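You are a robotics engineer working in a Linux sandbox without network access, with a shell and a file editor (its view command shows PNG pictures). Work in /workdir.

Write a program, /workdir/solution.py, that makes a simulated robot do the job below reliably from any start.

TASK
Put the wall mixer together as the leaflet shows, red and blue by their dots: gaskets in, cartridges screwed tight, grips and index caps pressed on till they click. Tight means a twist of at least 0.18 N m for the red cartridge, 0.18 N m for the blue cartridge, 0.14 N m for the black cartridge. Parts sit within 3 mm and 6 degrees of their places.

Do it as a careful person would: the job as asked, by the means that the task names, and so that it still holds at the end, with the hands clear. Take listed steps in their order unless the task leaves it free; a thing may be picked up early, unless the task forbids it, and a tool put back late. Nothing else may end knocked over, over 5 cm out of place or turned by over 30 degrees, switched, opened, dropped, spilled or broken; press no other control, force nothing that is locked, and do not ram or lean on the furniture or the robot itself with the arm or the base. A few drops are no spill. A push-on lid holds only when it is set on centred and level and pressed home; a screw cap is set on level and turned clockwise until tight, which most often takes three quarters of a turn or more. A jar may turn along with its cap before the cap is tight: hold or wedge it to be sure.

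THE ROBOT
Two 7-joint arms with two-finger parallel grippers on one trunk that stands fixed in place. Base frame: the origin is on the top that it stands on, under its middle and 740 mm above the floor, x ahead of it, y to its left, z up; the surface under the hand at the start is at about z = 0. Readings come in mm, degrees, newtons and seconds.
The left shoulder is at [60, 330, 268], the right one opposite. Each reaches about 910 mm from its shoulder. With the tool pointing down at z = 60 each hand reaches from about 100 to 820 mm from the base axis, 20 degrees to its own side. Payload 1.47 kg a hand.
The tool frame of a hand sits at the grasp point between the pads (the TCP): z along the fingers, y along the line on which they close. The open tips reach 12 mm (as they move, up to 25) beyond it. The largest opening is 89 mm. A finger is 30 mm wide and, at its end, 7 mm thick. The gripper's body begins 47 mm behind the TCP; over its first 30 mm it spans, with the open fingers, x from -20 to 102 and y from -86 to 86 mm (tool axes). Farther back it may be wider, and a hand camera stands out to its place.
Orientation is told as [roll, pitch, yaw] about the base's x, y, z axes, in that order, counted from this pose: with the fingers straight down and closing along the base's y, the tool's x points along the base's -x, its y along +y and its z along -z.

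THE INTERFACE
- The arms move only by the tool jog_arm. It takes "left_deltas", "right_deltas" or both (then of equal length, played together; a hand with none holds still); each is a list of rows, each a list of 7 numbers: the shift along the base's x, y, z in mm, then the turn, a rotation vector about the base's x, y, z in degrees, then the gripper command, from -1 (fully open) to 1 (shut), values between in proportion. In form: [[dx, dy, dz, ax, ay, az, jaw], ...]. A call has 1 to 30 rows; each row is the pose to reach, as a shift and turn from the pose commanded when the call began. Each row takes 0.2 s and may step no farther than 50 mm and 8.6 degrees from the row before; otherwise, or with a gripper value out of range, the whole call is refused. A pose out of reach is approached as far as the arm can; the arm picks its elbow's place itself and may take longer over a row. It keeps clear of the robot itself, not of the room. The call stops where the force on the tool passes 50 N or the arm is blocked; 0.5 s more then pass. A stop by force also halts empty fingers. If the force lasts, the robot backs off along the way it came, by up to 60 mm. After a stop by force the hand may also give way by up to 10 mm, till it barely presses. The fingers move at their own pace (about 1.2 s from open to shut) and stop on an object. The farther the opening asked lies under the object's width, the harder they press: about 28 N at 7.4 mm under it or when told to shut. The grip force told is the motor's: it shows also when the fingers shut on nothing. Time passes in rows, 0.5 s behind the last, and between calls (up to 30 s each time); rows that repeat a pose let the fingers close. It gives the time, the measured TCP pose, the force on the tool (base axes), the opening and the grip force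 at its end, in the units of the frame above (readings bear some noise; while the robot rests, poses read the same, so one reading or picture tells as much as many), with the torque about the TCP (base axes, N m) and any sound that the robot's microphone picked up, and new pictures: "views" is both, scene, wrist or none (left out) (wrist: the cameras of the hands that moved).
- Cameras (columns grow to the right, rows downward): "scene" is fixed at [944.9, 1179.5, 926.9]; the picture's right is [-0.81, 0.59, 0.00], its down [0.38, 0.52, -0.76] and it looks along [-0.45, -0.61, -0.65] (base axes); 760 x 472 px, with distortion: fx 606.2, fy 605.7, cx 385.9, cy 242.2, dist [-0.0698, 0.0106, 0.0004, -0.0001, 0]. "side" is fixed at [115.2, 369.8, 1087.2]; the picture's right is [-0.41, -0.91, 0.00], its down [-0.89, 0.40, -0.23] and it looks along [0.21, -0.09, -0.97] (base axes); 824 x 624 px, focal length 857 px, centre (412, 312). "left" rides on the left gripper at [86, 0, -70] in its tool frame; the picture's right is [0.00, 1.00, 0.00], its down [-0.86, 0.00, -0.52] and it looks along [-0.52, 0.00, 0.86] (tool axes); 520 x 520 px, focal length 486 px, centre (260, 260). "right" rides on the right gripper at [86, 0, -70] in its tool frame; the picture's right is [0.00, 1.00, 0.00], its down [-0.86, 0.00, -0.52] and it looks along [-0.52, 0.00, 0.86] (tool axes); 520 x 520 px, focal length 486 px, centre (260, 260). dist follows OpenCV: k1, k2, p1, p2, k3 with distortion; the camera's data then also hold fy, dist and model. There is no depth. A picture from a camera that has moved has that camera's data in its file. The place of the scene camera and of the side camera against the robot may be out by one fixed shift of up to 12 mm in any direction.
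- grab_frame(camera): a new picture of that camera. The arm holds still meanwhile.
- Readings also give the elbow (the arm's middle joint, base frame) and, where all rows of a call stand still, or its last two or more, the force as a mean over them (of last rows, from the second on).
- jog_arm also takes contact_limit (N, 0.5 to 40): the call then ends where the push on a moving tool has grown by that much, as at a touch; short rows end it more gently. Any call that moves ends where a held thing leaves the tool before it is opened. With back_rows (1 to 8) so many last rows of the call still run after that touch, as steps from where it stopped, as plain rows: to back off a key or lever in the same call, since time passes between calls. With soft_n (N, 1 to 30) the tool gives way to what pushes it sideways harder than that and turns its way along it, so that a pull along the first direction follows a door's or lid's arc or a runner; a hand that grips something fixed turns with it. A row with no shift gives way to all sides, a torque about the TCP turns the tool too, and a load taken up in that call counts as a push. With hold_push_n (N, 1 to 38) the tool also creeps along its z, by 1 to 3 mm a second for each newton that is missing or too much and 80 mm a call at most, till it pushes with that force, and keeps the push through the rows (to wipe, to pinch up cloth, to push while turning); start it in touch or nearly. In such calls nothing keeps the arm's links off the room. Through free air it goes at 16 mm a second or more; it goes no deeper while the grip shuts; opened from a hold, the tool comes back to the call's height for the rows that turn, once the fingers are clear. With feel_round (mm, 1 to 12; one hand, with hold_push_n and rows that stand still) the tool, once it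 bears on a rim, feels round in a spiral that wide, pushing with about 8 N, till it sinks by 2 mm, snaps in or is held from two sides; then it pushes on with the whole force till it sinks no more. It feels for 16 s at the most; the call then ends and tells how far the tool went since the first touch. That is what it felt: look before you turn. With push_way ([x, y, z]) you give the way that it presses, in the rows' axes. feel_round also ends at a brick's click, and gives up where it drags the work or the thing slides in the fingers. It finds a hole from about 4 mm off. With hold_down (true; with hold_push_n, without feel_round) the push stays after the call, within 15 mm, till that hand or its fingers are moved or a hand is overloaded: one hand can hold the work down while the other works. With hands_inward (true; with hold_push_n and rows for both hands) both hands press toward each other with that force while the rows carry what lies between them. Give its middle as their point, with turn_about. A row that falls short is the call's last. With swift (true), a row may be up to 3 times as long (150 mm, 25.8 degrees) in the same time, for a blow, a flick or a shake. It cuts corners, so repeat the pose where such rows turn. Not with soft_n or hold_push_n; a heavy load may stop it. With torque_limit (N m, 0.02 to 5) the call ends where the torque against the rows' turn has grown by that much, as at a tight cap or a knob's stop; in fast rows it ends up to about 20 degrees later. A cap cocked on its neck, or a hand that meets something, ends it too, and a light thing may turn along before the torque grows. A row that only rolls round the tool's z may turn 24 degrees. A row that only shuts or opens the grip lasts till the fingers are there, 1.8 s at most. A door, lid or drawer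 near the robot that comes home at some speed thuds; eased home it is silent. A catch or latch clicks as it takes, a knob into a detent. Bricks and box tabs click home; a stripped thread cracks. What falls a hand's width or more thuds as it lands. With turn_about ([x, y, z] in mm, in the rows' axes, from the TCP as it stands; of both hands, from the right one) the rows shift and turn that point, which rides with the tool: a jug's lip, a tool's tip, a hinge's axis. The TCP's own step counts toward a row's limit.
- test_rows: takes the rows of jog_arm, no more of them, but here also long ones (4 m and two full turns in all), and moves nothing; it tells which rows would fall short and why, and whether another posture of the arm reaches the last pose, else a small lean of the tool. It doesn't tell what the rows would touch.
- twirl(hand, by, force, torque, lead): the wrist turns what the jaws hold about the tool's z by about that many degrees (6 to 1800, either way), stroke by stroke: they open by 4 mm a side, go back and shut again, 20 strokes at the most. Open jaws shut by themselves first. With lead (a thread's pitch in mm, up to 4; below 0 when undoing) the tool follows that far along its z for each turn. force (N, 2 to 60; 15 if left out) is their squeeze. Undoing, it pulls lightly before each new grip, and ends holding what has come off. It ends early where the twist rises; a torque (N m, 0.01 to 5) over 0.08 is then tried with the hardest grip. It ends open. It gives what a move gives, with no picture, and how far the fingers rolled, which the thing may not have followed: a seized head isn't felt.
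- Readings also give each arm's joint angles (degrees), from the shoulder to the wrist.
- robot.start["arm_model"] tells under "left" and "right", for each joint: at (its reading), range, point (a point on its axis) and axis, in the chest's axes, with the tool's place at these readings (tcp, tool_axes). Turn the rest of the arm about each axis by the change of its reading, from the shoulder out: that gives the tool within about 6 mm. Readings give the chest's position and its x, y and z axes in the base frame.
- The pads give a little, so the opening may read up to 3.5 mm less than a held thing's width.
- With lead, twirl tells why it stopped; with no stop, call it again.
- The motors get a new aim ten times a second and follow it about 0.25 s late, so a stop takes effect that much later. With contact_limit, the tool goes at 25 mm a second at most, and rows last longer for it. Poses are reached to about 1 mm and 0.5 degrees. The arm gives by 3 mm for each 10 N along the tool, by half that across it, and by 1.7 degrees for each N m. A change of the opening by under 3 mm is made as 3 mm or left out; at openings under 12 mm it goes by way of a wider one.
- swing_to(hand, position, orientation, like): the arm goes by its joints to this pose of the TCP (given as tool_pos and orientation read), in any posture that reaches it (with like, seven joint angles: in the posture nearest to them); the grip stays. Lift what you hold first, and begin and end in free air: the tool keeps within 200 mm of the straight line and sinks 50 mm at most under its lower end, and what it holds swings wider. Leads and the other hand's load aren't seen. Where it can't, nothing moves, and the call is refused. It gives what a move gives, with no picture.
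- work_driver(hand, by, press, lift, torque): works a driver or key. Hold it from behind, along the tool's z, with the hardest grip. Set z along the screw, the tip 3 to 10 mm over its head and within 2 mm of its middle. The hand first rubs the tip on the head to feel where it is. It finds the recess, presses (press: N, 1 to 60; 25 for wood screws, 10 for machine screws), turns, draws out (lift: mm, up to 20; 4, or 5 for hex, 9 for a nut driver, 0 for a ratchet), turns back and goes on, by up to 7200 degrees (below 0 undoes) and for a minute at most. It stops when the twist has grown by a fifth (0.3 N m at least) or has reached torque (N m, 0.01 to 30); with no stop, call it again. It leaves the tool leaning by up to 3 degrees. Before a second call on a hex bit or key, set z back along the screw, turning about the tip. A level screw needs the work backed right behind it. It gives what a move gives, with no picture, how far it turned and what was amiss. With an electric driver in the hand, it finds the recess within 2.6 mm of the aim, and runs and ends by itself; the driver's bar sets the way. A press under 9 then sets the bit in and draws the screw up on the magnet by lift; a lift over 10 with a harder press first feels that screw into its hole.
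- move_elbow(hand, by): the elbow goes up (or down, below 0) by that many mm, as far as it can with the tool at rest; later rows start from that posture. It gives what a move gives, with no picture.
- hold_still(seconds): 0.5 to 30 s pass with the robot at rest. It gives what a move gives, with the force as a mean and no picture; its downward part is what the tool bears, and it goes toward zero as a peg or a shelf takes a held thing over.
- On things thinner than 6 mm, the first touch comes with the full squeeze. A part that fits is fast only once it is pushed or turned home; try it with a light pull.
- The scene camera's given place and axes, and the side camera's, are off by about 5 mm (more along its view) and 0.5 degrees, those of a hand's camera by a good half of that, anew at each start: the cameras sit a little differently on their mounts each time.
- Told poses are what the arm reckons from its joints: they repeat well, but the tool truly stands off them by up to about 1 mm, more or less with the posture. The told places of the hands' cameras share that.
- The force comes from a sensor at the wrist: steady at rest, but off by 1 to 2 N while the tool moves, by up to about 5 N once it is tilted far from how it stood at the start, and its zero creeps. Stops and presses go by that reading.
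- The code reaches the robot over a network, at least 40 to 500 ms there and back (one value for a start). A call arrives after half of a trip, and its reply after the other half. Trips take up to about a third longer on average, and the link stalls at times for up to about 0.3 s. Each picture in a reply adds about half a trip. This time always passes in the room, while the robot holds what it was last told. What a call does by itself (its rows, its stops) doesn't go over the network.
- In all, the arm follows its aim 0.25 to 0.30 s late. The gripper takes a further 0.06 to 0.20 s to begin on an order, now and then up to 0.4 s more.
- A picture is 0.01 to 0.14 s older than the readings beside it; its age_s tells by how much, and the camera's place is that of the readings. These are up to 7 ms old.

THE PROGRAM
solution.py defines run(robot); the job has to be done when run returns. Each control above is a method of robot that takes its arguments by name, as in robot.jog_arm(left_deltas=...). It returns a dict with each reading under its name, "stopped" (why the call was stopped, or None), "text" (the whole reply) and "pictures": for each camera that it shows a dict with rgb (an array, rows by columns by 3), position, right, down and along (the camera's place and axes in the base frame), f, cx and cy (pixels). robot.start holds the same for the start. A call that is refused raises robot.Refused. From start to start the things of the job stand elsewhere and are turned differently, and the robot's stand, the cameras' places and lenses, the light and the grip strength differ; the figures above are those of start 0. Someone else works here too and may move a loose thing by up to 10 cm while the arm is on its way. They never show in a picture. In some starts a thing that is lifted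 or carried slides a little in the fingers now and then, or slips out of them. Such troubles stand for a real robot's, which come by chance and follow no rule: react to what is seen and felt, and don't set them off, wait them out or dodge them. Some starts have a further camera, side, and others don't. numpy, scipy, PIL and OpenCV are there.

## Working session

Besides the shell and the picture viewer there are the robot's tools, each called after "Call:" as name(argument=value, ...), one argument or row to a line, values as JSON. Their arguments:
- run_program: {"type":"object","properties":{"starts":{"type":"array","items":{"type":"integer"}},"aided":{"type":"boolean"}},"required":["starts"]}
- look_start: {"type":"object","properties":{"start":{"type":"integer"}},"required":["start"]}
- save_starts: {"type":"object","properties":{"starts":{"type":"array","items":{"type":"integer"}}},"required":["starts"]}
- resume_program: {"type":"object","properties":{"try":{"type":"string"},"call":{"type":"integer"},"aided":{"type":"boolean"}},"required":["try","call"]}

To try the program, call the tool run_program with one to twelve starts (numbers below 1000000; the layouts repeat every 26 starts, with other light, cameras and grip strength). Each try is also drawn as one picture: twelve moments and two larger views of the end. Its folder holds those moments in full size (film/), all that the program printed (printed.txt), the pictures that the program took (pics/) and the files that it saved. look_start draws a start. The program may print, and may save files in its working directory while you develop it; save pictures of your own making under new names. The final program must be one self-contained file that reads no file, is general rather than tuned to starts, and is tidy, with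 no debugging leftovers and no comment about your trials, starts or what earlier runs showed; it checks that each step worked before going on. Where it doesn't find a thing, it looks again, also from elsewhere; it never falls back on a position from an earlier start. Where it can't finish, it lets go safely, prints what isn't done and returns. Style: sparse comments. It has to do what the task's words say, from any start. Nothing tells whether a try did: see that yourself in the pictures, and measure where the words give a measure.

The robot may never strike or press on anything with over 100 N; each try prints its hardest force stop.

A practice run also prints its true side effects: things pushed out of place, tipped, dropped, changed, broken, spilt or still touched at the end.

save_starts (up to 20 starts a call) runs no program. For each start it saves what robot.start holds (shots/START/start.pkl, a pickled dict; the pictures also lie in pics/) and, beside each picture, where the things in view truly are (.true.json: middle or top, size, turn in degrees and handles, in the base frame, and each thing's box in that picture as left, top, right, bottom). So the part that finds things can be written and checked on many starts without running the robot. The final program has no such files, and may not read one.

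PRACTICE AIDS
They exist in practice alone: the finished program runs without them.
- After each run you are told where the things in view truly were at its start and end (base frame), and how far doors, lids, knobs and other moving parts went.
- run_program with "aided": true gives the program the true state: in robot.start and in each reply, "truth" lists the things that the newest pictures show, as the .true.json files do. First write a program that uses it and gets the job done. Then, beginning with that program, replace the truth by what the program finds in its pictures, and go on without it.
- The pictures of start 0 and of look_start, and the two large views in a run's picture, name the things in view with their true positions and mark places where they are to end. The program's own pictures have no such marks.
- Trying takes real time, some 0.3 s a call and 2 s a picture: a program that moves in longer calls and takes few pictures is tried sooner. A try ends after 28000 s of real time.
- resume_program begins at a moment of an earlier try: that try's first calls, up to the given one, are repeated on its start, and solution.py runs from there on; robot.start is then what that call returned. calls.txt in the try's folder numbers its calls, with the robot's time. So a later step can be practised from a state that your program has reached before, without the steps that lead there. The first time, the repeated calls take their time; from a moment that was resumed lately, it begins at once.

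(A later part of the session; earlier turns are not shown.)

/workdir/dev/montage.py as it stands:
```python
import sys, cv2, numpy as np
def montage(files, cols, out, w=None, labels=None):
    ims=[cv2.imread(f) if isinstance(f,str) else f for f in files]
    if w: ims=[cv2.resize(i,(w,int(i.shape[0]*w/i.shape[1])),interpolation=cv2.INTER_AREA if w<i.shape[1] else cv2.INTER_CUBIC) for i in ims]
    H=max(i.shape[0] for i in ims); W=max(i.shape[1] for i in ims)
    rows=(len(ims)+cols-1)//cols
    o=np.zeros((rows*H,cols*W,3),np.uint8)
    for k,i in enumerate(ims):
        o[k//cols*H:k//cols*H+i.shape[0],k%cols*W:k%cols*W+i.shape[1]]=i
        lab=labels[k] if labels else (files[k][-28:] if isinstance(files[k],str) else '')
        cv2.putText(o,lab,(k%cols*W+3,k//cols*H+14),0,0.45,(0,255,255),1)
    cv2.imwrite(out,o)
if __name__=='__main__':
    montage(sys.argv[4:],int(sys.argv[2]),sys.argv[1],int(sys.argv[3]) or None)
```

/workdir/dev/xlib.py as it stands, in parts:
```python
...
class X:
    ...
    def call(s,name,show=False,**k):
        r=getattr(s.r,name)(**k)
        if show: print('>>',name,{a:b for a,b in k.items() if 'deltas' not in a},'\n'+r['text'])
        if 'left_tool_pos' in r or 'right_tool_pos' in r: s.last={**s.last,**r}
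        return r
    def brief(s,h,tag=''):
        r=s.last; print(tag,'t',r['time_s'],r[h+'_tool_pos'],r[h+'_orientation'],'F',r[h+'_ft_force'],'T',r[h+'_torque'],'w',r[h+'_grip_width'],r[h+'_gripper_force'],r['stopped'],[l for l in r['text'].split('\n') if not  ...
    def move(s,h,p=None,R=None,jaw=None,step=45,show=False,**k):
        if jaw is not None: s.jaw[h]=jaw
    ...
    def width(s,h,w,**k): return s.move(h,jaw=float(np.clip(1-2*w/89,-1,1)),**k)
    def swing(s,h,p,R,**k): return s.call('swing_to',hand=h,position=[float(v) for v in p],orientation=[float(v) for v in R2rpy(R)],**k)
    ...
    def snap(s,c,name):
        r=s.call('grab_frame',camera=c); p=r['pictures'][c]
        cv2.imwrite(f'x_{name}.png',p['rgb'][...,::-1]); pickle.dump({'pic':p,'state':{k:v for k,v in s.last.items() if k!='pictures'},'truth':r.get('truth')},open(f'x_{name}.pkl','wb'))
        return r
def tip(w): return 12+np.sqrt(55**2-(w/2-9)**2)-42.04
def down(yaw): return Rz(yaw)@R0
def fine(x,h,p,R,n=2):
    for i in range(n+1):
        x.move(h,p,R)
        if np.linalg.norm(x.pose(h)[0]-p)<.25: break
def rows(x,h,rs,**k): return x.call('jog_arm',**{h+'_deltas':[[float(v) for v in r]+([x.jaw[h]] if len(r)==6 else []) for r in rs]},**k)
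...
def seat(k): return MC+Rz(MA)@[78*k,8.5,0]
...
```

Call:
run_program(
  starts=[0],
  aided=true,
)

```text
start 0: the program ran to its end; ended at 148 s after 59 calls; force stops 0; side effects: none; picture: runs/004_start0/film.png
truly, at the start (base frame, mm): fibre gasket middle [406.0, 497.0, 20.0], turned -139.0 degrees; chrome sleeve middle [261.0, 297.0, 16.0], turned -178.0 degrees; fibre gasket middle [353.0, 452.0, 20.0], turned -139.0 degrees; chrome sleeve middle [233.0, -25.0, 16.0], turned -16.0 degrees; chrome sleeve middle [109.0, 13.0, 16.0], turned 147.0 degrees; red cartridge middle [511.0, 384.0, 13.0], turned -83.0 degrees; red banded grip middle [54.0, 178.0, 15.0], turned -73.0 degrees; red index cap middle [598.0, 659.0, 5.0], turned -50.0 degrees; blue cartridge middle [712.0, 387.0, 13.0], turned 91.0 degrees; blue banded grip middle [272.0, 60.0, 15.0], turned -170.0 degrees; blue index cap middle [664.0, 550.0, 5.0], turned -54.0 degrees; black cartridge middle [415.0, 433.0, 32.0], turned -105.0 degrees; black diverter grip middle [204.0, 100.0, 14.0], turned 55.0 degrees; wall mixer leaflet middle [520.0, 14.0, 133.0], turned -129.0 degrees; cartridge block middle [397.0, 455.0, 11.0], turned -139.0 degrees
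truly, at the end (base frame, mm): fibre gasket middle [405.0, 498.0, 20.0], turned -140.0 degrees; chrome sleeve middle [261.0, 297.0, 16.0], turned -178.0 degrees; fibre gasket middle [352.0, 452.0, 20.0], turned -139.0 degrees; chrome sleeve middle [233.0, -25.0, 16.0], turned -16.0 degrees; chrome sleeve middle [109.0, 13.0, 16.0], turned 147.0 degrees; red cartridge middle [511.0, 384.0, 13.0], turned -83.0 degrees; red banded grip middle [54.0, 178.0, 15.0], turned -73.0 degrees; red index cap middle [598.0, 659.0, 5.0], turned -50.0 degrees; blue cartridge middle [712.0, 387.0, 13.0], turned 91.0 degrees; blue banded grip middle [272.0, 60.0, 15.0], turned -170.0 degrees; blue index cap middle [664.0, 550.0, 5.0], turned -54.0 degrees; black cartridge middle [389.0, 247.0, 111.0], turned -75.0 degrees; black diverter grip middle [204.0, 100.0, 14.0], turned 55.0 degrees; cartridge block middle [396.0, 456.0, 11.0], turned -139.0 degrees; wall mixer leaflet middle [520.0, 14.0, 133.0], turned -129.0 degrees
 is now the measured one']
over t 48.8 [444.7, 303.4, 126.9] [-0.1, 0.0, 135.2] F [-0.5, -0.2, -0.4] T [0.02, -0.09, 0.0] w 28.5 0.2 None ["left joints allow a turn about the tool's z of: [130.0, -260.0]"]
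down t 53.0 [444.3, 302.5, 120.9] [0.0, 0.0, 134.7] F [-0.4, -0.7, -0.6] T [0.09, -0.07, 0.0] w 28.5 0.0 stopped in row 14 (left hand): the force on the tool changed by as much as was asked; the commanded pose now lies on the row's line, as far along as the tool got ["left joints allow a turn about the tool's z of: [130.0, -260.0]", "stopped in row 14 (left hand): the force on the tool changed by as much as was asked; the commanded pose now lies on the row's line, as far along as the tool got"]
open t 55.1 [444.3, 302.5, 120.8] [0.0, 0.0, 134.7] F [-0.4, -0.7, -0.9] T [0.1, -0.07, 0.0] w 43.3 0.0 None ["left joints allow a turn about the tool's z of: [130.0, -260.0]"]
grip t 69.0 [415.2, 433.4, 48.5] [-0.3, 0.1, 165.0] F [-0.2, -0.3, -0.2] T [0.05, -0.02, 0.0] w 26.1 27.2 None ["left joints allow a turn about the tool's z of: [190.0, -200.0]"]
lift t 71.2 [414.1, 432.1, 169.5] [-0.2, 0.0, 165.0] F [-0.3, -0.5, -1.0] T [0.08, -0.05, 0.0] w 26.1 27.4 None ["left joints allow a turn about the tool's z of: [140.0, -260.0]"]
over t 77.4 [389.6, 247.6, 144.9] [-0.4, 0.1, 165.1] F [-0.2, -0.3, -1.0] T [0.04, -0.04, 0.0] w 26.1 27.6 None ["left joints allow a turn about the tool's z of: [170.0, -230.0]"]
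down t 82.0 [388.7, 247.5, 133.3] [0.1, -0.2, 165.1] F [-0.5, -0.9, -0.4] T [0.02, 0.0, 0.0] w 26.1 27.2 stopped in row 15 (left hand): the force on the tool changed by as much as was asked; the commanded pose now lies on the row's line, as far along as the tool got ["left joints allow a turn about the tool's z of: [170.0, -230.0]", "stopped in row 15 (left hand): the force on the tool changed by as much as was asked; the commanded pose now lies on the row's line, as far along as the tool got"]
twirl t 146.9 [388.8, 247.5, 128.5] [-0.4, -0.9, 14.7] F [-0.4, -0.2, -0.7] T [0.03, -0.06, 0.01] w 39.4 0.0 None ['fingers rolled: 1050.0', 'strokes: 7']
[{'name': 'fibre gasket', 'centre': [405.0, 498.0, 20.0], 'size': [32.0, 31.0, 4.0], 'yaw': -140.0, 'tilt': 0, 'foot_top_z': [18.0, 22.0]}, {'name': 'fibre gasket', 'centre': [352.0, 452.0, 20.0], 'size': [32.0, 31.0, 4.0], 'yaw': -139.0, 'tilt': 0, 'foot_top_z': [18.0, 22.0]}, {'name': 'black cartridge', 'centre': [389.0, 247.0, 111.0], 'size': [30.0, 30.0, 52.0], 'yaw': -75.0, 'tilt': 0, 'foot_top_z': [85.0, 137.0]}]
```

```bash
cd /workdir && sed -e 's/"left joints allow[^"]*"//' runs/004_start0/printed.txt | head -18 | cut -c1-330; d=runs/004_start0; python3 dev/montage.py tmp/m.png 4 390 $d/x_{g0,g1,g2,g4,c0,c1,c4,c5}.png
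```

```text
swing t 7.6 [520.6, 559.8, 149.4] [0.1, -0.1, -180.0] F [0.0, -0.1, -0.3] T [0.02, 0.0, 0.01] w 88.9 0.1 None []
[-58.5, 16.0, 34.3, 113.4, -11.1, 53.8, -18.6]
still t 9.4 [520.6, 560.0, 149.6] [0.0, 0.0, -179.9] F [0.1, -0.2, -0.2] T [0.03, 0.02, 0.01] w 88.9 0.1 None []
zero t 10.6 [520.6, 560.0, 149.6] [0.0, 0.0, -179.9] F [-0.1, -0.1, -0.3] T [0.01, -0.01, 0.01] w 88.9 0.1 None []
[0.3, 0, 0] t 11.8 [520.6, 560.0, 149.6] [0.0, 0.0, -179.9] F [-0.1, 0.0, -0.3] T [-0.01, -0.02, 0.01] w 88.9 0.0 None []
[0.3, 0, 0] t 12.9 [520.6, 560.0, 149.6] [0.0, 0.0, -179.9] F [-0.2, -0.1, -0.2] T [0.02, -0.03, 0.01] w 88.9 0.2 None []
[0.3, 0, 0] t 14.0 [520.6, 560.0, 149.6] [0.0, 0.0, -179.9] F [-0.3, -0.1, -0.3] T [0.01, -0.04, 0.01] w 88.9 0.0 None []
[-0.9, 0, 0] t 15.2 [520.6, 560.0, 149.6] [0.0, 0.0, -179.9] F [0.0, -0.1, -0.2] T [0.02, 0.0, 0.01] w 88.9 0.2 None []
[0, 0.5, 0] t 16.5 [519.8, 560.7, 149.6] [0.0, 0.0, -179.9] F [0.1, -0.2, -0.4] T [0.03, 0.02, 0.01] w 88.9 0.1 None []
[0, -0.5, 0] t 17.6 [520.6, 560.0, 149.7] [0.0, -0.1, -179.9] F [-0.1, -0.2, -0.3] T [0.03, -0.02, 0.01] w 88.9 0.1 None []
[0, 0, -40] t 18.9 [519.8, 560.0, 109.8] [0.0, -0.1, -179.9] F [-0.3, -0.6, -0.2] T [0.09, -0.05, 0.0] w 88.9 0.0 None []
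[0, 0, -40] t 20.1 [520.2, 559.4, 70.0] [0.0, -0.1, -179.9] F [-0.1, -1.0, -0.5] T [0.15, -0.01, 0.01] w 88.9 0.0 None []
w32 t 22.2 [519.8, 559.5, 69.8] [0.0, 0.0, -179.9] F [0.0, -0.6, -0.3] T [0.09, 0.01, 0.01] w 32.0 0.1 None []
touch32 t 27.0 [520.4, 560.4, 24.7] [0.0, 0.0, -179.9] F [-0.3, 0.0, -0.2] T [-0.01, -0.03, 0.01] w 32.0 0.0 stopped in row 13 (left hand): the force on the tool changed by as much as was asked; the commanded pose now lies on the row's line, as far along as the tool got [, "stopped in row 13 (left hand): the force on the tool ch
w44 t 30.1 [519.6, 559.5, 120.0] [-0.1, 0.1, 179.6] F [-0.1, 0.1, -0.5] T [-0.02, -0.02, 0.0] w 44.1 0.0 None []
at gasket t 38.6 [405.4, 496.4, 42.4] [-0.4, -0.3, 135.1] F [-0.1, -0.7, -0.1] T [0.1, -0.03, 0.0] w 44.1 0.0 None []
grip t 40.7 [405.5, 496.5, 42.4] [-0.4, -0.3, 135.1] F [-0.3, -0.7, 0.0] T [0.09, -0.03, 0.0] w 32.0 7.7 None []
lift t 42.6 [406.1, 496.5, 131.1] [0.1, -0.2, 134.6] F [0.0, 0.2, -0.4] T [-0.03, 0.01, 0.0] w 28.5 0.1 stopped in row 3 (left hand): the held thing left the tool; the commanded pose is now the measured one [, 'stopped in row 3 (left hand): the held thing left the tool; the commanded pose is now the measured one']
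```

View /workdir/tmp/m.png

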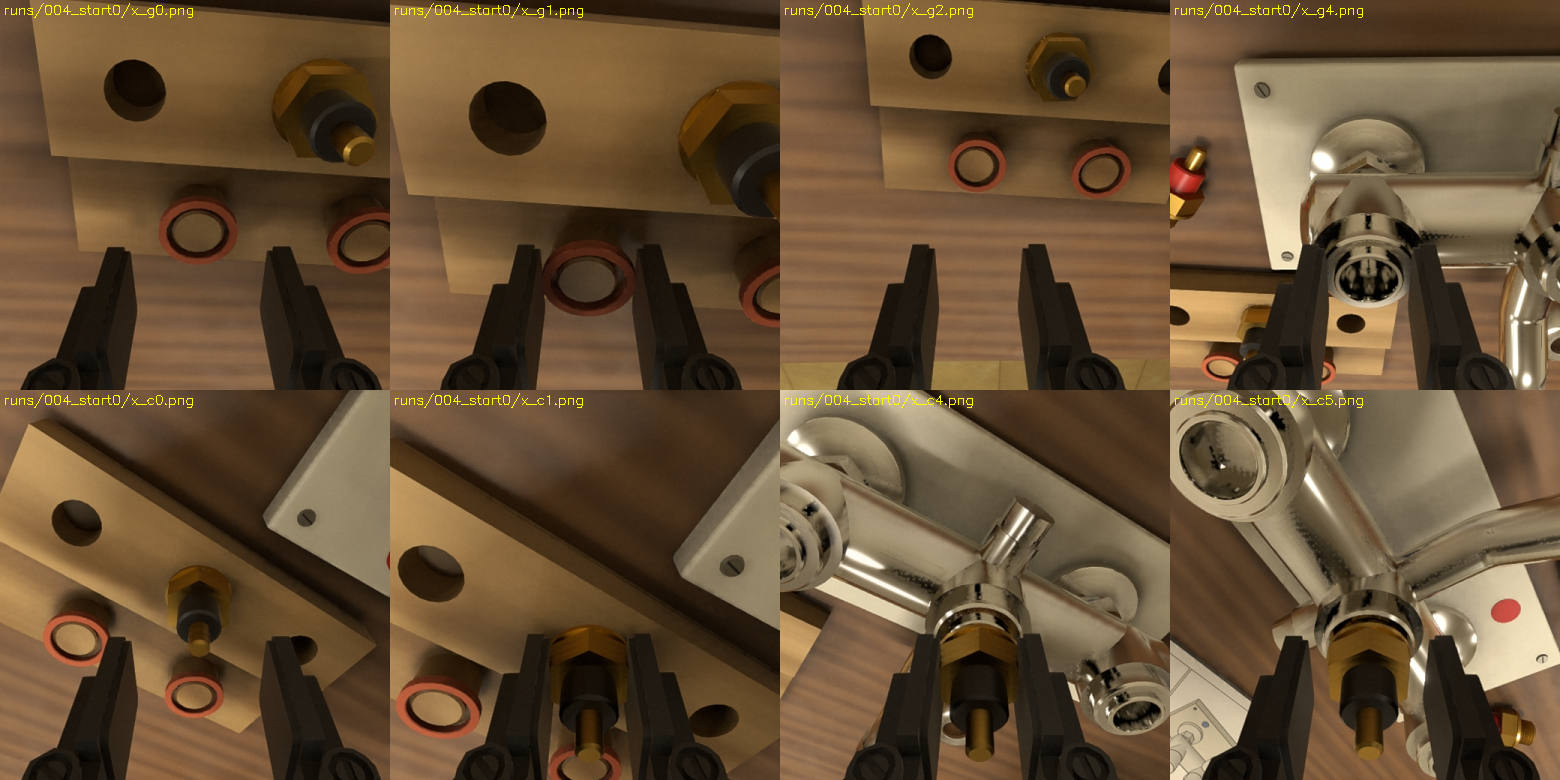

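```bash
cd /workdir && python3 - <<'E'
s=open('dev/xlib.py').read()
s=s.replace("r['stopped'],[l for l in r['text'].split('\\n') if not l.startswith(('left_','right_','chest','time_s'))])","[l[:150] for l in r['text'].split('\\n') if not l.startswith(('left_','right_','chest','time_s')) and 'joints allow' not in l])")
s+='''
def tr(x,h,name,*keys):
    r=x.snap(h,name); print('   TRUTH',[(t['name'],t['centre'],t['yaw'],t['tilt'],t['foot_top_z']) for t in r['truth'] if any(k in t['name'] for k in keys) and t['centre'][2]>50])
'''
open('dev/xlib.py','w').write(s)
E
cat > dev/e4.py <<'E'
def run(robot):
    x=X(robot); h='left'; x.jaw[h]=1-2*39.4/89
    for i in range(3):
        r=x.call('twirl',hand=h,by=1800,force=15,torque=0.22,lead=1.8); x.brief(h,'twirl'); tr(x,h,'c5','black c'); print({k:v for k,v in r.items() if not k.startswith(('left_','right_','chest','time_s','text','truth'))})
        if 'twist' in r['text'] or r['stopped']: break
    x.width(h,44); x.move(h,seat(0)+Z*200); R=down(135)
    g=np.array([405,498,0.])
    x.swing(h,g+Z*200,R)
    fine(x,h,g+Z*70,R)
    log=[]
    for ax in (0,1):
      for d in [.2]*12+[-.2]*12:
        v=[0]*6; v[ax]=d; rows(x,h,[v]); log.append((v,x.last['left_tool_pos'],x.last['left_orientation'],x.last['left_joint angles']))
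    pickle.dump(log,open('log.pkl','wb'))
    fine(x,h,g+Z*(17.5+tip(31)),R); x.brief(h,'at gasket')
    x.width(h,24); x.brief(h,'grip'); x.snap(h,'g1')
    x.move(h,g+Z*60,R,step=3); x.brief(h,'lift'); x.snap(h,'g2')
    x.move(h,g+Z*170,R); x.brief(h,'lift'); x.snap(h,'g3')
    x.move(h,seat(-1)+Z*170,R); fine(x,h,seat(-1)+Z*(102+tip(31)),R); x.brief(h,'over')
    x.move(h,seat(-1)+Z*(90+tip(31)),R,step=.6,contact_limit=3); x.brief(h,'down'); x.snap(h,'g4')
    x.width(h,44); x.brief(h,'open'); x.move(h,seat(-1)+Z*170,R); tr(x,h,'g5','gasket')
E
cat dev/xlib.py dev/e4.py > solution.py
```

```text
(no output)
```

Call:
resume_program(
  try="004_start0",
  call=58,
  aided=true,
)

```text
start 0: the program ran to its end; ended at 257 s after 74 calls; force stops 0; side effects: none; picture: runs/005_start0/film.png
truly, at the start (base frame, mm): fibre gasket middle [406.0, 497.0, 20.0], turned -139.0 degrees; chrome sleeve middle [261.0, 297.0, 16.0], turned -178.0 degrees; fibre gasket middle [353.0, 452.0, 20.0], turned -139.0 degrees; chrome sleeve middle [233.0, -25.0, 16.0], turned -16.0 degrees; chrome sleeve middle [109.0, 13.0, 16.0], turned 147.0 degrees; red cartridge middle [511.0, 384.0, 13.0], turned -83.0 degrees; red banded grip middle [54.0, 178.0, 15.0], turned -73.0 degrees; red index cap middle [598.0, 659.0, 5.0], turned -50.0 degrees; blue cartridge middle [712.0, 387.0, 13.0], turned 91.0 degrees; blue banded grip middle [272.0, 60.0, 15.0], turned -170.0 degrees; blue index cap middle [664.0, 550.0, 5.0], turned -54.0 degrees; black cartridge middle [415.0, 433.0, 32.0], turned -105.0 degrees; black diverter grip middle [204.0, 100.0, 14.0], turned 55.0 degrees; wall mixer leaflet middle [520.0, 14.0, 133.0], turned -129.0 degrees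; cartridge block middle [397.0, 455.0, 11.0], turned -139.0 degrees
truly, at the end (base frame, mm): fibre gasket middle [405.0, 498.0, 20.0], turned -138.0 degrees; chrome sleeve middle [261.0, 297.0, 16.0], turned -178.0 degrees; fibre gasket middle [351.0, 452.0, 20.0], turned -139.0 degrees; chrome sleeve middle [233.0, -25.0, 16.0], turned -16.0 degrees; chrome sleeve middle [109.0, 13.0, 16.0], turned 147.0 degrees; red cartridge middle [511.0, 384.0, 13.0], turned -83.0 degrees; red banded grip middle [54.0, 178.0, 15.0], turned -73.0 degrees; red index cap middle [598.0, 659.0, 5.0], turned -50.0 degrees; blue cartridge middle [712.0, 387.0, 13.0], turned 91.0 degrees; blue banded grip middle [272.0, 60.0, 15.0], turned -170.0 degrees; blue index cap middle [664.0, 550.0, 5.0], turned -54.0 degrees; black cartridge middle [389.0, 247.0, 111.0], turned -101.0 degrees; black diverter grip middle [204.0, 100.0, 14.0], turned 55.0 degrees; cartridge block middle [395.0, 455.0, 11.0], turned -140.0 degrees; wall mixer leaflet middle [520.0, 14.0, 133.0], turned -129.0 degrees
twirl t 168.6 [389.0, 247.6, 128.6] [0.2, 0.6, 170.4] F [-0.3, -0.1, -0.7] T [0.01, -0.05, 0.01] w 39.4 0.1 ['fingers rolled: 10.0', 'strokes: 2', 'stopped: the twist at the wrist rose to the torque asked for']
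   TRUTH [('black cartridge', [389.0, 247.0, 111.0], -101.0, 0, [85.0, 137.0])]
{'stopped': 'the twist at the wrist rose to the torque asked for', 'fingers rolled': 10.0, 'strokes': 2, 'pictures': {}}
at gasket t 237.2 [404.7, 498.7, 42.0] [0.0, 0.0, 135.1] F [0.1, -0.1, -0.3] T [0.01, 0.0, 0.02] w 44.1 0.1 []
grip t 239.8 [404.8, 498.6, 42.1] [-0.1, 0.0, 135.0] F [0.2, -0.3, 0.1] T [0.05, 0.02, 0.02] w 31.6 27.6 []
lift t 242.0 [404.8, 498.2, 52.5] [-0.1, 0.0, 134.9] F [-0.5, -0.4, -0.5] T [0.05, -0.08, 0.01] w 23.0 0.1 ['stopped in row 4 (left hand): the held thing left the tool; the commanded pose is now the measured one']
lift t 244.2 [404.3, 498.4, 170.5] [-0.3, 0.1, 135.0] F [-0.2, 0.2, -0.8] T [-0.03, -0.04, 0.02] w 24.2 0.0 []
over t 250.0 [445.1, 303.2, 126.8] [0.0, 0.1, 135.0] F [-0.4, -0.1, -0.9] T [0.0, -0.05, 0.02] w 24.2 0.1 []
down t 252.6 [444.9, 303.1, 123.5] [0.0, 0.1, 135.0] F [-0.2, -0.5, -0.5] T [0.05, 0.02, 0.01] w 24.2 0.2 ["stopped in row 9 (left hand): the force on the tool changed by as much as was asked; the commanded pose now lies on the row's line, as far along as th"]
open t 254.7 [445.0, 303.1, 123.5] [0.0, 0.1, 135.0] F [-0.2, -0.5, -0.9] T [0.06, -0.02, 0.02] w 44.1 0.1 []
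   TRUTH []
```

```bash
cd /workdir; ./py - <<'E'
import pickle,cv2,numpy as np
from montage import *
L=pickle.load(open('runs/005_start0/log.pkl','rb')); c=np.zeros(2)
for v,p,o,j in L: c+=v[:2]; print(c.round(1),p,o,j)
d='runs/005_start0/'
montage([np.clip(cv2.imread(d+f'x_{n}.png')[270:470,160:380]*2.,0,255).astype(np.uint8) for n in('g1','g2')],2,'tmp/m.png',660)
E
```

```text
[0.2 0. ] [405.0, 497.4, 70.0] [0.0, 0.0, 135.0] [24.6, 0.6, -50.4, 146.3, 0.8, 33.2, -71.5]
[0.4 0. ] [405.0, 497.4, 70.0] [0.0, 0.0, 135.0] [24.6, 0.6, -50.4, 146.3, 0.8, 33.2, -71.5]
[0.6 0. ] [405.0, 497.4, 70.0] [0.0, 0.0, 135.0] [24.6, 0.6, -50.4, 146.3, 0.8, 33.2, -71.5]
[0.8 0. ] [405.5, 498.3, 70.1] [0.0, 0.0, 135.0] [24.6, 0.9, -50.4, 146.1, 1.2, 33.3, -71.8]
[1. 0.] [406.5, 497.6, 69.9] [0.0, 0.0, 135.0] [24.6, 1.0, -50.3, 146.1, 1.4, 33.3, -71.8]
[1.2 0. ] [406.5, 497.6, 69.9] [0.0, 0.0, 135.0] [24.6, 1.0, -50.3, 146.1, 1.4, 33.3, -71.8]
[1.4 0. ] [406.5, 497.6, 69.9] [0.0, 0.0, 135.0] [24.6, 1.0, -50.3, 146.1, 1.4, 33.3, -71.8]
[1.6 0. ] [406.5, 497.6, 69.9] [0.0, 0.0, 135.0] [24.6, 1.0, -50.3, 146.1, 1.4, 33.3, -71.8]
[1.8 0. ] [406.5, 497.6, 69.9] [0.0, 0.0, 135.0] [24.6, 1.0, -50.3, 146.1, 1.4, 33.3, -71.8]
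[2. 0.] [406.5, 497.6, 69.9] [0.0, 0.0, 135.0] [24.6, 1.0, -50.3, 146.1, 1.4, 33.3, -71.8]
[2.2 0. ] [407.8, 497.6, 69.9] [0.0, 0.0, 135.0] [24.7, 1.4, -50.2, 145.8, 1.9, 33.3, -72.1]
[2.4 0. ] [407.8, 497.6, 70.0] [0.0, 0.0, 135.0] [24.7, 1.3, -50.2, 145.8, 1.9, 33.3, -72.1]
[2.2 0. ] [407.8, 497.7, 70.0] [0.0, 0.0, 135.0] [24.7, 1.3, -50.2, 145.8, 1.9, 33.3, -72.1]
[2. 0.] [407.8, 497.7, 70.0] [0.0, 0.0, 135.0] [24.7, 1.3, -50.2, 145.8, 1.9, 33.3, -72.1]
[1.8 0. ] [406.3, 497.5, 70.0] [-0.1, 0.0, 135.1] [24.6, 1.0, -50.3, 146.1, 1.4, 33.3, -71.8]
[1.6 0. ] [406.3, 497.4, 69.9] [0.0, 0.0, 135.0] [24.6, 1.0, -50.3, 146.1, 1.4, 33.3, -71.8]
[1.4 0. ] [406.3, 497.4, 70.0] [0.0, 0.0, 135.0] [24.6, 1.0, -50.3, 146.1, 1.4, 33.3, -71.8]
[1.2 0. ] [406.3, 497.4, 69.9] [0.0, 0.0, 135.0] [24.6, 1.0, -50.3, 146.1, 1.4, 33.3, -71.8]
[1. 0.] [406.3, 497.4, 69.9] [0.0, 0.0, 135.0] [24.6, 1.0, -50.3, 146.1, 1.4, 33.3, -71.8]
[0.8 0. ] [406.3, 497.4, 69.9] [0.0, 0.0, 135.0] [24.6, 1.0, -50.3, 146.1, 1.4, 33.3, -71.8]
[0.6 0. ] [405.5, 498.4, 70.1] [-0.1, 0.0, 135.0] [24.5, 0.9, -50.4, 146.2, 1.2, 33.2, -71.8]
[0.4 0. ] [405.5, 498.3, 70.1] [0.0, 0.0, 135.0] [24.5, 0.9, -50.4, 146.2, 1.2, 33.2, -71.8]
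[0.2 0. ] [405.5, 498.3, 70.1] [0.0, 0.0, 135.0] [24.5, 0.9, -50.4, 146.2, 1.2, 33.2, -71.8]
[0. 0.] [404.9, 497.2, 69.7] [0.0, 0.0, 135.0] [24.6, 0.7, -50.3, 146.3, 0.9, 33.2, -71.5]
[0.  0.2] [404.9, 497.2, 69.7] [0.0, 0.0, 135.0] [24.6, 0.7, -50.3, 146.3, 0.9, 33.2, -71.5]
[0.  0.4] [404.9, 497.2, 69.7] [0.0, 0.0, 135.0] [24.6, 0.7, -50.3, 146.3, 0.9, 33.2, -71.5]
[0.  0.6] [405.7, 498.4, 69.8] [0.0, 0.0, 135.0] [24.5, 0.9, -50.3, 146.1, 1.3, 33.2, -71.8]
[0.  0.8] [404.7, 498.8, 70.0] [0.0, 0.0, 135.0] [24.4, 0.8, -50.4, 146.3, 1.1, 33.2, -71.8]
[0. 1.] [404.8, 498.7, 70.0] [0.0, 0.0, 135.0] [24.4, 0.8, -50.4, 146.2, 1.1, 33.2, -71.8]
[0.  1.2] [404.8, 498.7, 70.0] [0.0, 0.0, 135.0] [24.4, 0.8, -50.4, 146.2, 1.1, 33.2, -71.8]
[0.  1.4] [404.8, 498.7, 70.0] [0.0, 0.0, 135.0] [24.4, 0.8, -50.4, 146.2, 1.1, 33.2, -71.8]
[0.  1.6] [404.8, 498.7, 70.0] [0.0, 0.0, 135.0] [24.4, 0.8, -50.4, 146.2, 1.1, 33.2, -71.8]
[0.  1.8] [405.3, 499.6, 69.8] [0.0, 0.0, 135.0] [24.4, 1.0, -50.4, 146.1, 1.4, 33.2, -72.2]
[0. 2.] [405.3, 499.6, 69.8] [0.0, 0.0, 135.0] [24.4, 1.0, -50.4, 146.1, 1.4, 33.2, -72.2]
[0.  2.2] [405.3, 499.6, 69.8] [0.0, 0.0, 135.0] [24.4, 1.0, -50.4, 146.1, 1.4, 33.2, -72.2]
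[0.  2.4] [405.3, 499.6, 69.8] [-0.1, 0.0, 135.0] [24.4, 1.0, -50.4, 146.1, 1.4, 33.2, -72.2]
[0.  2.2] [405.3, 499.6, 69.8] [0.0, 0.0, 135.0] [24.4, 1.0, -50.4, 146.1, 1.4, 33.2, -72.2]
[0. 2.] [405.3, 499.6, 69.8] [-0.1, 0.0, 135.0] [24.4, 1.0, -50.4, 146.1, 1.4, 33.2, -72.2]
[0.  1.8] [405.3, 499.6, 69.8] [0.0, 0.0, 135.0] [24.4, 1.0, -50.4, 146.1, 1.4, 33.2, -72.2]
[0.  1.6] [405.3, 499.6, 69.8] [0.0, 0.0, 135.0] [24.4, 1.0, -50.4, 146.1, 1.4, 33.2, -72.2]
[0.  1.4] [405.3, 499.6, 69.8] [0.0, 0.0, 135.0] [24.4, 1.0, -50.4, 146.1, 1.4, 33.2, -72.2]
[0.  1.2] [404.8, 498.7, 69.7] [0.0, 0.0, 135.0] [24.4, 0.8, -50.4, 146.3, 1.1, 33.2, -71.8]
[0. 1.] [404.8, 498.8, 69.7] [0.0, 0.0, 135.0] [24.4, 0.8, -50.4, 146.3, 1.1, 33.2, -71.9]
[0.  0.8] [404.8, 498.8, 69.7] [0.0, 0.0, 135.0] [24.4, 0.8, -50.4, 146.3, 1.1, 33.2, -71.9]
[0.  0.6] [404.8, 498.8, 69.7] [0.0, 0.0, 135.0] [24.4, 0.8, -50.4, 146.3, 1.1, 33.2, -71.9]
[0.  0.4] [404.8, 498.8, 69.7] [0.0, 0.0, 135.0] [24.4, 0.8, -50.4, 146.3, 1.1, 33.2, -71.9]
[0.  0.2] [405.0, 497.0, 69.7] [0.0, 0.0, 135.0] [24.5, 0.7, -50.3, 146.3, 1.0, 33.2, -71.5]
[0. 0.] [405.0, 497.1, 69.7] [0.0, 0.0, 135.0] [24.5, 0.7, -50.3, 146.3, 1.0, 33.2, -71.5]
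```

View /workdir/tmp/m.png

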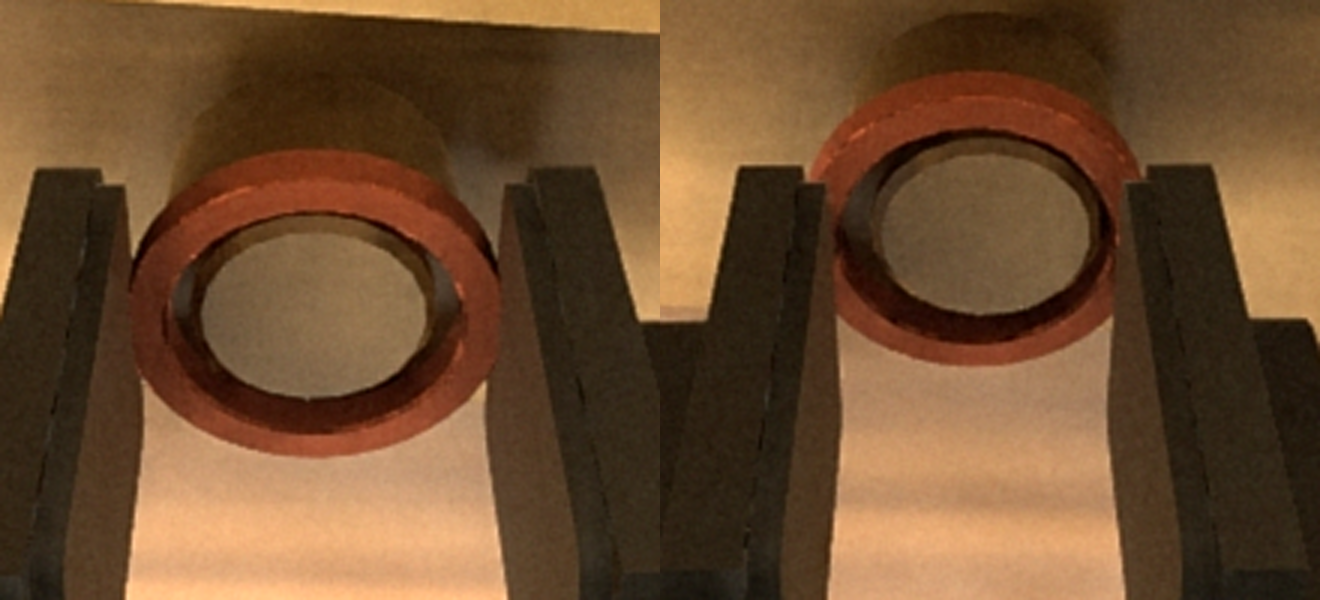

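```bash
cd /workdir && cat > dev/e5.py <<'E'
def run(robot):
    x=X(robot); h='left'
    x.move('right',[400,-330,380])
    x.jaw[h]=1-2*42/89
    R=down(135)
    g=np.array([406,497,0.])
    x.swing(h,g+Z*100,R)
    for tz in (19.5,18.5,16.5,14.5):
        x.move(h,g+Z*(tz+tip(31)),R); x.brief(h,f'at gasket {tz}')
        x.width(h,26); x.brief(h,'grip')
        for i in range(3):
            rows(x,h,[[0,0,2,0,0,0]]); x.brief(h,'  up')
        x.snap(h,f'g{tz}')
        if x.last['left_grip_width']>29:
            rows(x,h,[[0,0,-5,0,0,0]]); x.width(h,42)
        else: x.width(h,42)
        x.move(h,g+Z*60,R)
        r=x.snap(h,'t'); print([(t['name'],t['centre'],t['yaw']) for t in r['truth'] if 'gask' in t['name'] or 'block' in t['name']])
E
cat dev/xlib.py dev/e5.py > solution.py
```

```text
(no output)
```

Call:
run_program(
  starts=[0],
  aided=true,
)

```text
start 0: the program ran to its end; ended at 49 s after 38 calls; force stops 0; side effects: none; picture: runs/006_start0/film.png
truly, at the start (base frame, mm): fibre gasket middle [406.0, 497.0, 20.0], turned -139.0 degrees; chrome sleeve middle [261.0, 297.0, 16.0], turned -178.0 degrees; fibre gasket middle [353.0, 452.0, 20.0], turned -139.0 degrees; chrome sleeve middle [233.0, -25.0, 16.0], turned -16.0 degrees; chrome sleeve middle [109.0, 13.0, 16.0], turned 147.0 degrees; red cartridge middle [511.0, 384.0, 13.0], turned -83.0 degrees; red banded grip middle [54.0, 178.0, 15.0], turned -73.0 degrees; red index cap middle [598.0, 659.0, 5.0], turned -50.0 degrees; blue cartridge middle [712.0, 387.0, 13.0], turned 91.0 degrees; blue banded grip middle [272.0, 60.0, 15.0], turned -170.0 degrees; blue index cap middle [664.0, 550.0, 5.0], turned -54.0 degrees; black cartridge middle [415.0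, 433.0, 32.0], turned -105.0 degrees; black diverter grip middle [204.0, 100.0, 14.0], turned 55.0 degrees; wall mixer leaflet middle [520.0, 14.0, 133.0], turned -129.0 degrees; cartridge block middle [397.0, 455.0, 11.0], turned -139.0 degrees
truly, at the end (base frame, mm): fibre gasket middle [401.0, 491.0, 17.0], turned -155.0 degrees; chrome sleeve middle [261.0, 297.0, 16.0], turned -178.0 degrees; fibre gasket middle [353.0, 451.0, 20.0], turned -139.0 degrees; chrome sleeve middle [233.0, -25.0, 16.0], turned -16.0 degrees; chrome sleeve middle [109.0, 13.0, 16.0], turned 147.0 degrees; red cartridge middle [511.0, 384.0, 13.0], turned -83.0 degrees; red index cap middle [598.0, 659.0, 5.0], turned -50.0 degrees; blue cartridge middle [712.0, 387.0, 13.0], turned 91.0 degrees; blue banded grip middle [272.0, 60.0, 15.0], turned -170.0 degrees; blue index cap middle [664.0, 550.0, 5.0], turned -54.0 degrees; black cartridge middle [415.0, 433.0, 32.0], turned -105.0 degrees; black diverter grip middle [204.0, 100.0, 14.0], turned 55.0 degrees; cartridge block middle [396.0, 456.0, 11.0], turned -139.0 degrees
0.0, -0.1, -0.2] T [0.0, 0.0, 0.0] w 25.7 0.0 []
  up t 13.5 [405.6, 497.4, 48.6] [0.2, -0.1, 135.1] F [-0.6, -0.5, -0.2] T [0.07, -0.09, 0.0] w 25.7 0.1 []
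  up t 14.6 [405.6, 497.3, 50.6] [0.2, -0.1, 135.1] F [-0.2, 0.0, -0.4] T [-0.02, -0.03, 0.0] w 25.7 0.0 []
[('fibre gasket', [400.0, 493.0, 17.0], -143.0), ('fibre gasket', [353.0, 452.0, 20.0], -139.0), ('cartridge block', [397.0, 455.0, 11.0], -139.0)]
at gasket 18.5 t 19.7 [406.5, 497.1, 42.4] [0.2, -0.1, 134.6] F [0.3, -0.5, -0.3] T [0.06, 0.04, 0.01] w 41.7 0.0 []
grip t 21.2 [406.5, 497.1, 42.6] [0.2, 0.0, 134.6] F [0.1, -0.7, -0.1] T [0.1, 0.02, 0.01] w 25.7 0.1 []
  up t 22.4 [406.5, 497.0, 44.5] [0.2, 0.0, 134.6] F [0.0, -0.5, -0.3] T [0.07, 0.0, 0.01] w 25.7 0.1 []
  up t 23.6 [406.6, 497.1, 46.5] [0.2, 0.0, 134.6] F [0.0, -0.5, -0.3] T [0.07, -0.01, 0.0] w 25.7 0.1 []
  up t 24.7 [406.4, 497.2, 48.6] [0.2, 0.0, 134.7] F [0.3, -0.2, -0.4] T [0.02, 0.04, 0.0] w 25.7 0.1 []
[('fibre gasket', [400.0, 493.0, 17.0], -143.0), ('fibre gasket', [353.0, 452.0, 20.0], -139.0), ('cartridge block', [397.0, 455.0, 11.0], -139.0)]
at gasket 16.5 t 29.7 [405.5, 497.6, 40.6] [-0.3, -0.1, 135.1] F [-0.1, -0.1, -0.2] T [0.01, -0.03, 0.0] w 41.7 0.0 []
grip t 31.3 [405.8, 497.7, 40.3] [-0.3, -0.1, 135.2] F [-0.4, -0.8, -0.2] T [0.06, -0.06, 0.02] w 26.9 3.3 []
  up t 32.5 [405.9, 497.5, 41.7] [-0.3, -0.1, 135.2] F [0.0, -0.8, -1.7] T [0.06, -0.05, 0.03] w 26.9 4.1 []
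  up t 33.7 [406.2, 497.6, 44.8] [-0.3, -0.1, 135.2] F [0.0, -1.2, -1.4] T [0.07, -0.03, 0.02] w 26.9 3.9 []
  up t 34.8 [406.0, 497.2, 46.3] [-0.3, -0.1, 135.2] F [0.3, -0.8, -2.0] T [0.03, -0.02, 0.02] w 26.9 3.5 []
[('fibre gasket', [399.0, 493.0, 17.0], -140.0), ('fibre gasket', [354.0, 451.0, 20.0], -139.0), ('cartridge block', [396.0, 456.0, 11.0], -139.0)]
at gasket 14.5 t 40.0 [406.6, 496.8, 38.7] [0.0, -0.2, 134.7] F [-0.5, -0.4, -0.4] T [0.07, -0.08, 0.0] w 41.7 0.1 []
grip t 41.5 [406.9, 496.5, 38.5] [0.0, -0.2, 134.7] F [-0.2, -0.1, -0.1] T [0.01, -0.05, 0.02] w 26.9 3.2 []
  up t 42.6 [406.6, 496.4, 40.1] [0.0, -0.2, 134.7] F [0.2, -0.6, -1.5] T [0.02, 0.0, 0.01] w 26.9 2.5 []
  up t 43.8 [406.9, 496.4, 42.2] [0.0, -0.2, 134.7] F [0.0, -0.5, -1.7] T [0.02, -0.02, 0.02] w 26.9 2.6 []
  up t 44.9 [406.9, 496.1, 44.1] [0.0, -0.2, 134.7] F [0.0, -1.1, -1.6] T [0.06, -0.04, 0.02] w 26.9 2.9 []
[('fibre gasket', [401.0, 491.0, 17.0], -155.0), ('fibre gasket', [353.0, 451.0, 20.0], -139.0), ('cartridge block', [396.0, 456.0, 11.0], -139.0)]
```

```bash
cd /workdir; cut -c1-200 runs/006_start0/printed.txt | head -14
```

```text
at gasket 19.5 t 9.7 [405.4, 497.1, 44.7] [0.2, -0.1, 135.1] F [-0.6, 0.0, 0.1] T [0.0, -0.09, 0.0] w 41.7 0.0 []
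grip t 11.2 [405.4, 497.0, 44.6] [0.2, -0.1, 135.1] F [-0.1, -0.3, -0.5] T [0.04, -0.02, 0.0] w 25.7 0.1 []
  up t 12.4 [405.5, 497.4, 46.7] [0.2, -0.1, 135.1] F [0.0, -0.1, -0.2] T [0.0, 0.0, 0.0] w 25.7 0.0 []
  up t 13.5 [405.6, 497.4, 48.6] [0.2, -0.1, 135.1] F [-0.6, -0.5, -0.2] T [0.07, -0.09, 0.0] w 25.7 0.1 []
  up t 14.6 [405.6, 497.3, 50.6] [0.2, -0.1, 135.1] F [-0.2, 0.0, -0.4] T [-0.02, -0.03, 0.0] w 25.7 0.0 []
[('fibre gasket', [400.0, 493.0, 17.0], -143.0), ('fibre gasket', [353.0, 452.0, 20.0], -139.0), ('cartridge block', [397.0, 455.0, 11.0], -139.0)]
at gasket 18.5 t 19.7 [406.5, 497.1, 42.4] [0.2, -0.1, 134.6] F [0.3, -0.5, -0.3] T [0.06, 0.04, 0.01] w 41.7 0.0 []
grip t 21.2 [406.5, 497.1, 42.6] [0.2, 0.0, 134.6] F [0.1, -0.7, -0.1] T [0.1, 0.02, 0.01] w 25.7 0.1 []
  up t 22.4 [406.5, 497.0, 44.5] [0.2, 0.0, 134.6] F [0.0, -0.5, -0.3] T [0.07, 0.0, 0.01] w 25.7 0.1 []
  up t 23.6 [406.6, 497.1, 46.5] [0.2, 0.0, 134.6] F [0.0, -0.5, -0.3] T [0.07, -0.01, 0.0] w 25.7 0.1 []
  up t 24.7 [406.4, 497.2, 48.6] [0.2, 0.0, 134.7] F [0.3, -0.2, -0.4] T [0.02, 0.04, 0.0] w 25.7 0.1 []
[('fibre gasket', [400.0, 493.0, 17.0], -143.0), ('fibre gasket', [353.0, 452.0, 20.0], -139.0), ('cartridge block', [397.0, 455.0, 11.0], -139.0)]
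at gasket 16.5 t 29.7 [405.5, 497.6, 40.6] [-0.3, -0.1, 135.1] F [-0.1, -0.1, -0.2] T [0.01, -0.03, 0.0] w 41.7 0.0 []
grip t 31.3 [405.8, 497.7, 40.3] [-0.3, -0.1, 135.2] F [-0.4, -0.8, -0.2] T [0.06, -0.06, 0.02] w 26.9 3.3 []
```

```bash
cd /workdir && cat > dev/e5.py <<'E'
def run(robot):
    x=X(robot); h='left'
    x.move('right',[400,-330,380])
    x.width(h,42)
    R=down(135)
    for k,g,tz in ((-1,[406,497,0.],14.5),(1,[353,452,0.],16)):
        g=np.array(g)
        x.swing(h,g+Z*160,R)
        x.move(h,g+Z*(tz+tip(31)),R); x.brief(h,f'at gasket {tz}')
        x.width(h,28); x.brief(h,'grip'); x.snap(h,f'a{k}')
        rows(x,h,[[0,0,3,0,0,0],[0,0,6,0,0,0],[0,0,12,0,0,0]]); x.brief(h,'  up')
        x.move(h,g+Z*160,R); x.move(h,seat(k)+Z*160,R); x.move(h,seat(k)+Z*(99+tip(31)),R); x.brief(h,'over');  x.snap(h,f'b{k}'); print(seat(k))
        rows(x,h,[[0,0,-.5*i,0,0,0] for i in range(1,16)],contact_limit=3); x.brief(h,'down'); x.snap(h,f'c{k}')
        x.width(h,42); x.brief(h,'open'); x.move(h,seat(k)+Z*160,R); tr(x,h,f'd{k}','gasket')
E
cat dev/xlib.py dev/e5.py > solution.py
```

```text
(no output)
```

Call:
run_program(
  starts=[0],
  aided=true,
)

```text
start 0: the program ran to its end; ended at 49 s after 30 calls; force stops 0; side effects: none; picture: runs/007_start0/film.png
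truly, at the start (base frame, mm): fibre gasket middle [406.0, 497.0, 20.0], turned -139.0 degrees; chrome sleeve middle [261.0, 297.0, 16.0], turned -178.0 degrees; fibre gasket middle [353.0, 452.0, 20.0], turned -139.0 degrees; chrome sleeve middle [233.0, -25.0, 16.0], turned -16.0 degrees; chrome sleeve middle [109.0, 13.0, 16.0], turned 147.0 degrees; red cartridge middle [511.0, 384.0, 13.0], turned -83.0 degrees; red banded grip middle [54.0, 178.0, 15.0], turned -73.0 degrees; red index cap middle [598.0, 659.0, 5.0], turned -50.0 degrees; blue cartridge middle [712.0, 387.0, 13.0], turned 91.0 degrees; blue banded grip middle [272.0, 60.0, 15.0], turned -170.0 degrees; blue index cap middle [664.0, 550.0, 5.0], turned -54.0 degrees; black cartridge middle [415.0, 433.0, 32.0], turned -105.0 degrees; black diverter grip middle [204.0, 100.0, 14.0], turned 55.0 degrees; wall mixer leaflet middle [520.0, 14.0, 133.0], turned -129.0 degrees; cartridge block middle [397.0, 455.0, 11.0], turned -139.0 degrees
truly, at the end (base frame, mm): fibre gasket middle [406.0, 496.0, 20.0], turned -140.0 degrees; chrome sleeve middle [261.0, 297.0, 16.0], turned -178.0 degrees; fibre gasket middle [358.0, 455.0, 19.0], turned -143.0 degrees; chrome sleeve middle [233.0, -25.0, 16.0], turned -16.0 degrees; chrome sleeve middle [109.0, 13.0, 16.0], turned 147.0 degrees; red cartridge middle [511.0, 384.0, 13.0], turned -83.0 degrees; red banded grip middle [54.0, 178.0, 15.0], turned -73.0 degrees; red index cap middle [598.0, 659.0, 5.0], turned -50.0 degrees; blue cartridge middle [712.0, 387.0, 13.0], turned 91.0 degrees; blue banded grip middle [272.0, 60.0, 15.0], turned -170.0 degrees; blue index cap middle [664.0, 550.0, 5.0], turned -54.0 degrees; black cartridge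 middle [415.0, 433.0, 32.0], turned -105.0 degrees; black diverter grip middle [204.0, 100.0, 14.0], turned 55.0 degrees; wall mixer leaflet middle [520.0, 14.0, 133.0], turned -129.0 degrees; cartridge block middle [397.0, 455.0, 11.0], turned -139.0 degrees
at gasket 14.5 t 11.5 [405.5, 496.1, 39.4] [0.2, 0.1, 135.1] F [-0.2, -0.5, -0.1] T [0.08, -0.02, 0.01] w 41.7 0.1 []
grip t 13.1 [406.0, 496.4, 39.2] [0.2, 0.2, 135.0] F [-0.1, -0.4, 0.1] T [0.04, -0.03, 0.0] w 31.6 10.1 []
  up t 15.1 [405.9, 496.5, 51.2] [0.2, 0.2, 135.0] F [-0.3, -0.6, -0.2] T [0.07, -0.04, 0.0] w 27.7 0.1 ['stopped in row 3 (left hand): the held thing left the tool; the commanded pose is now the measured one']
over t 19.8 [444.0, 302.6, 124.0] [0.2, -0.2, 135.1] F [-0.4, -0.6, -0.4] T [0.09, -0.05, 0.0] w 27.7 0.0 []
[444.57182713 302.73727888   0.        ]
down t 23.1 [443.8, 302.8, 121.2] [0.2, -0.1, 135.1] F [-0.2, -0.8, 0.3] T [0.1, 0.01, 0.01] w 27.7 0.1 ["stopped in row 9 (left hand): the force on the tool changed by as much as was asked; the commanded pose now lies on the row's line, as far along as th"]
open t 25.2 [443.9, 302.8, 121.1] [0.2, 0.0, 135.1] F [0.0, -0.6, -0.2] T [0.09, 0.0, 0.0] w 41.7 0.0 []
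   TRUTH []
at gasket 16 t 31.1 [353.8, 451.7, 40.9] [0.0, 0.0, 134.7] F [-0.4, -0.6, -0.6] T [0.07, -0.06, 0.0] w 41.7 0.0 []
grip t 32.6 [353.6, 451.8, 40.8] [-0.1, 0.1, 134.7] F [-0.5, -0.4, -0.2] T [0.05, -0.07, 0.0] w 32.0 10.3 []
  up t 34.6 [353.7, 451.3, 53.0] [-0.2, 0.1, 134.7] F [-0.1, -0.2, -0.9] T [0.04, -0.02, 0.0] w 27.7 0.1 ['stopped in row 3 (left hand): the held thing left the tool; the commanded pose is now the measured one']
over t 40.5 [335.2, 192.1, 123.8] [0.1, -0.1, 135.1] F [0.0, -0.2, -0.1] T [0.02, -0.01, 0.01] w 27.7 0.1 []
[334.35947372 192.33240056   0.        ]
down t 43.6 [334.8, 192.2, 120.9] [0.0, -0.1, 135.1] F [-0.1, 0.1, 0.3] T [-0.01, 0.0, 0.0] w 27.7 0.2 ["stopped in row 7 (left hand): the force on the tool changed by as much as was asked; the commanded pose now lies on the row's line, as far along as th"]
open t 46.7 [334.4, 191.4, 120.7] [0.0, -0.1, 135.1] F [0.1, -0.3, -0.1] T [0.03, 0.01, 0.0] w 41.7 0.0 []
   TRUTH []
```

```bash
cd /workdir && cat > dev/crop.py <<'E'
import sys,cv2,numpy as np
from montage import montage
fs=sys.argv[2:]
montage([np.clip((cv2.imread(f)[200:500,110:410]/255.)**.7*270,0,255).astype(np.uint8) for f in fs],int(sys.argv[1]),'tmp/m.png',360,labels=[f.split('/')[-1] for f in fs])
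E
./py dev/crop.py 4 runs/007_start0/x_{a,b,c,d}-1.png runs/007_start0/x_{a,b,c,d}1.png
```

```text
(no output)
```

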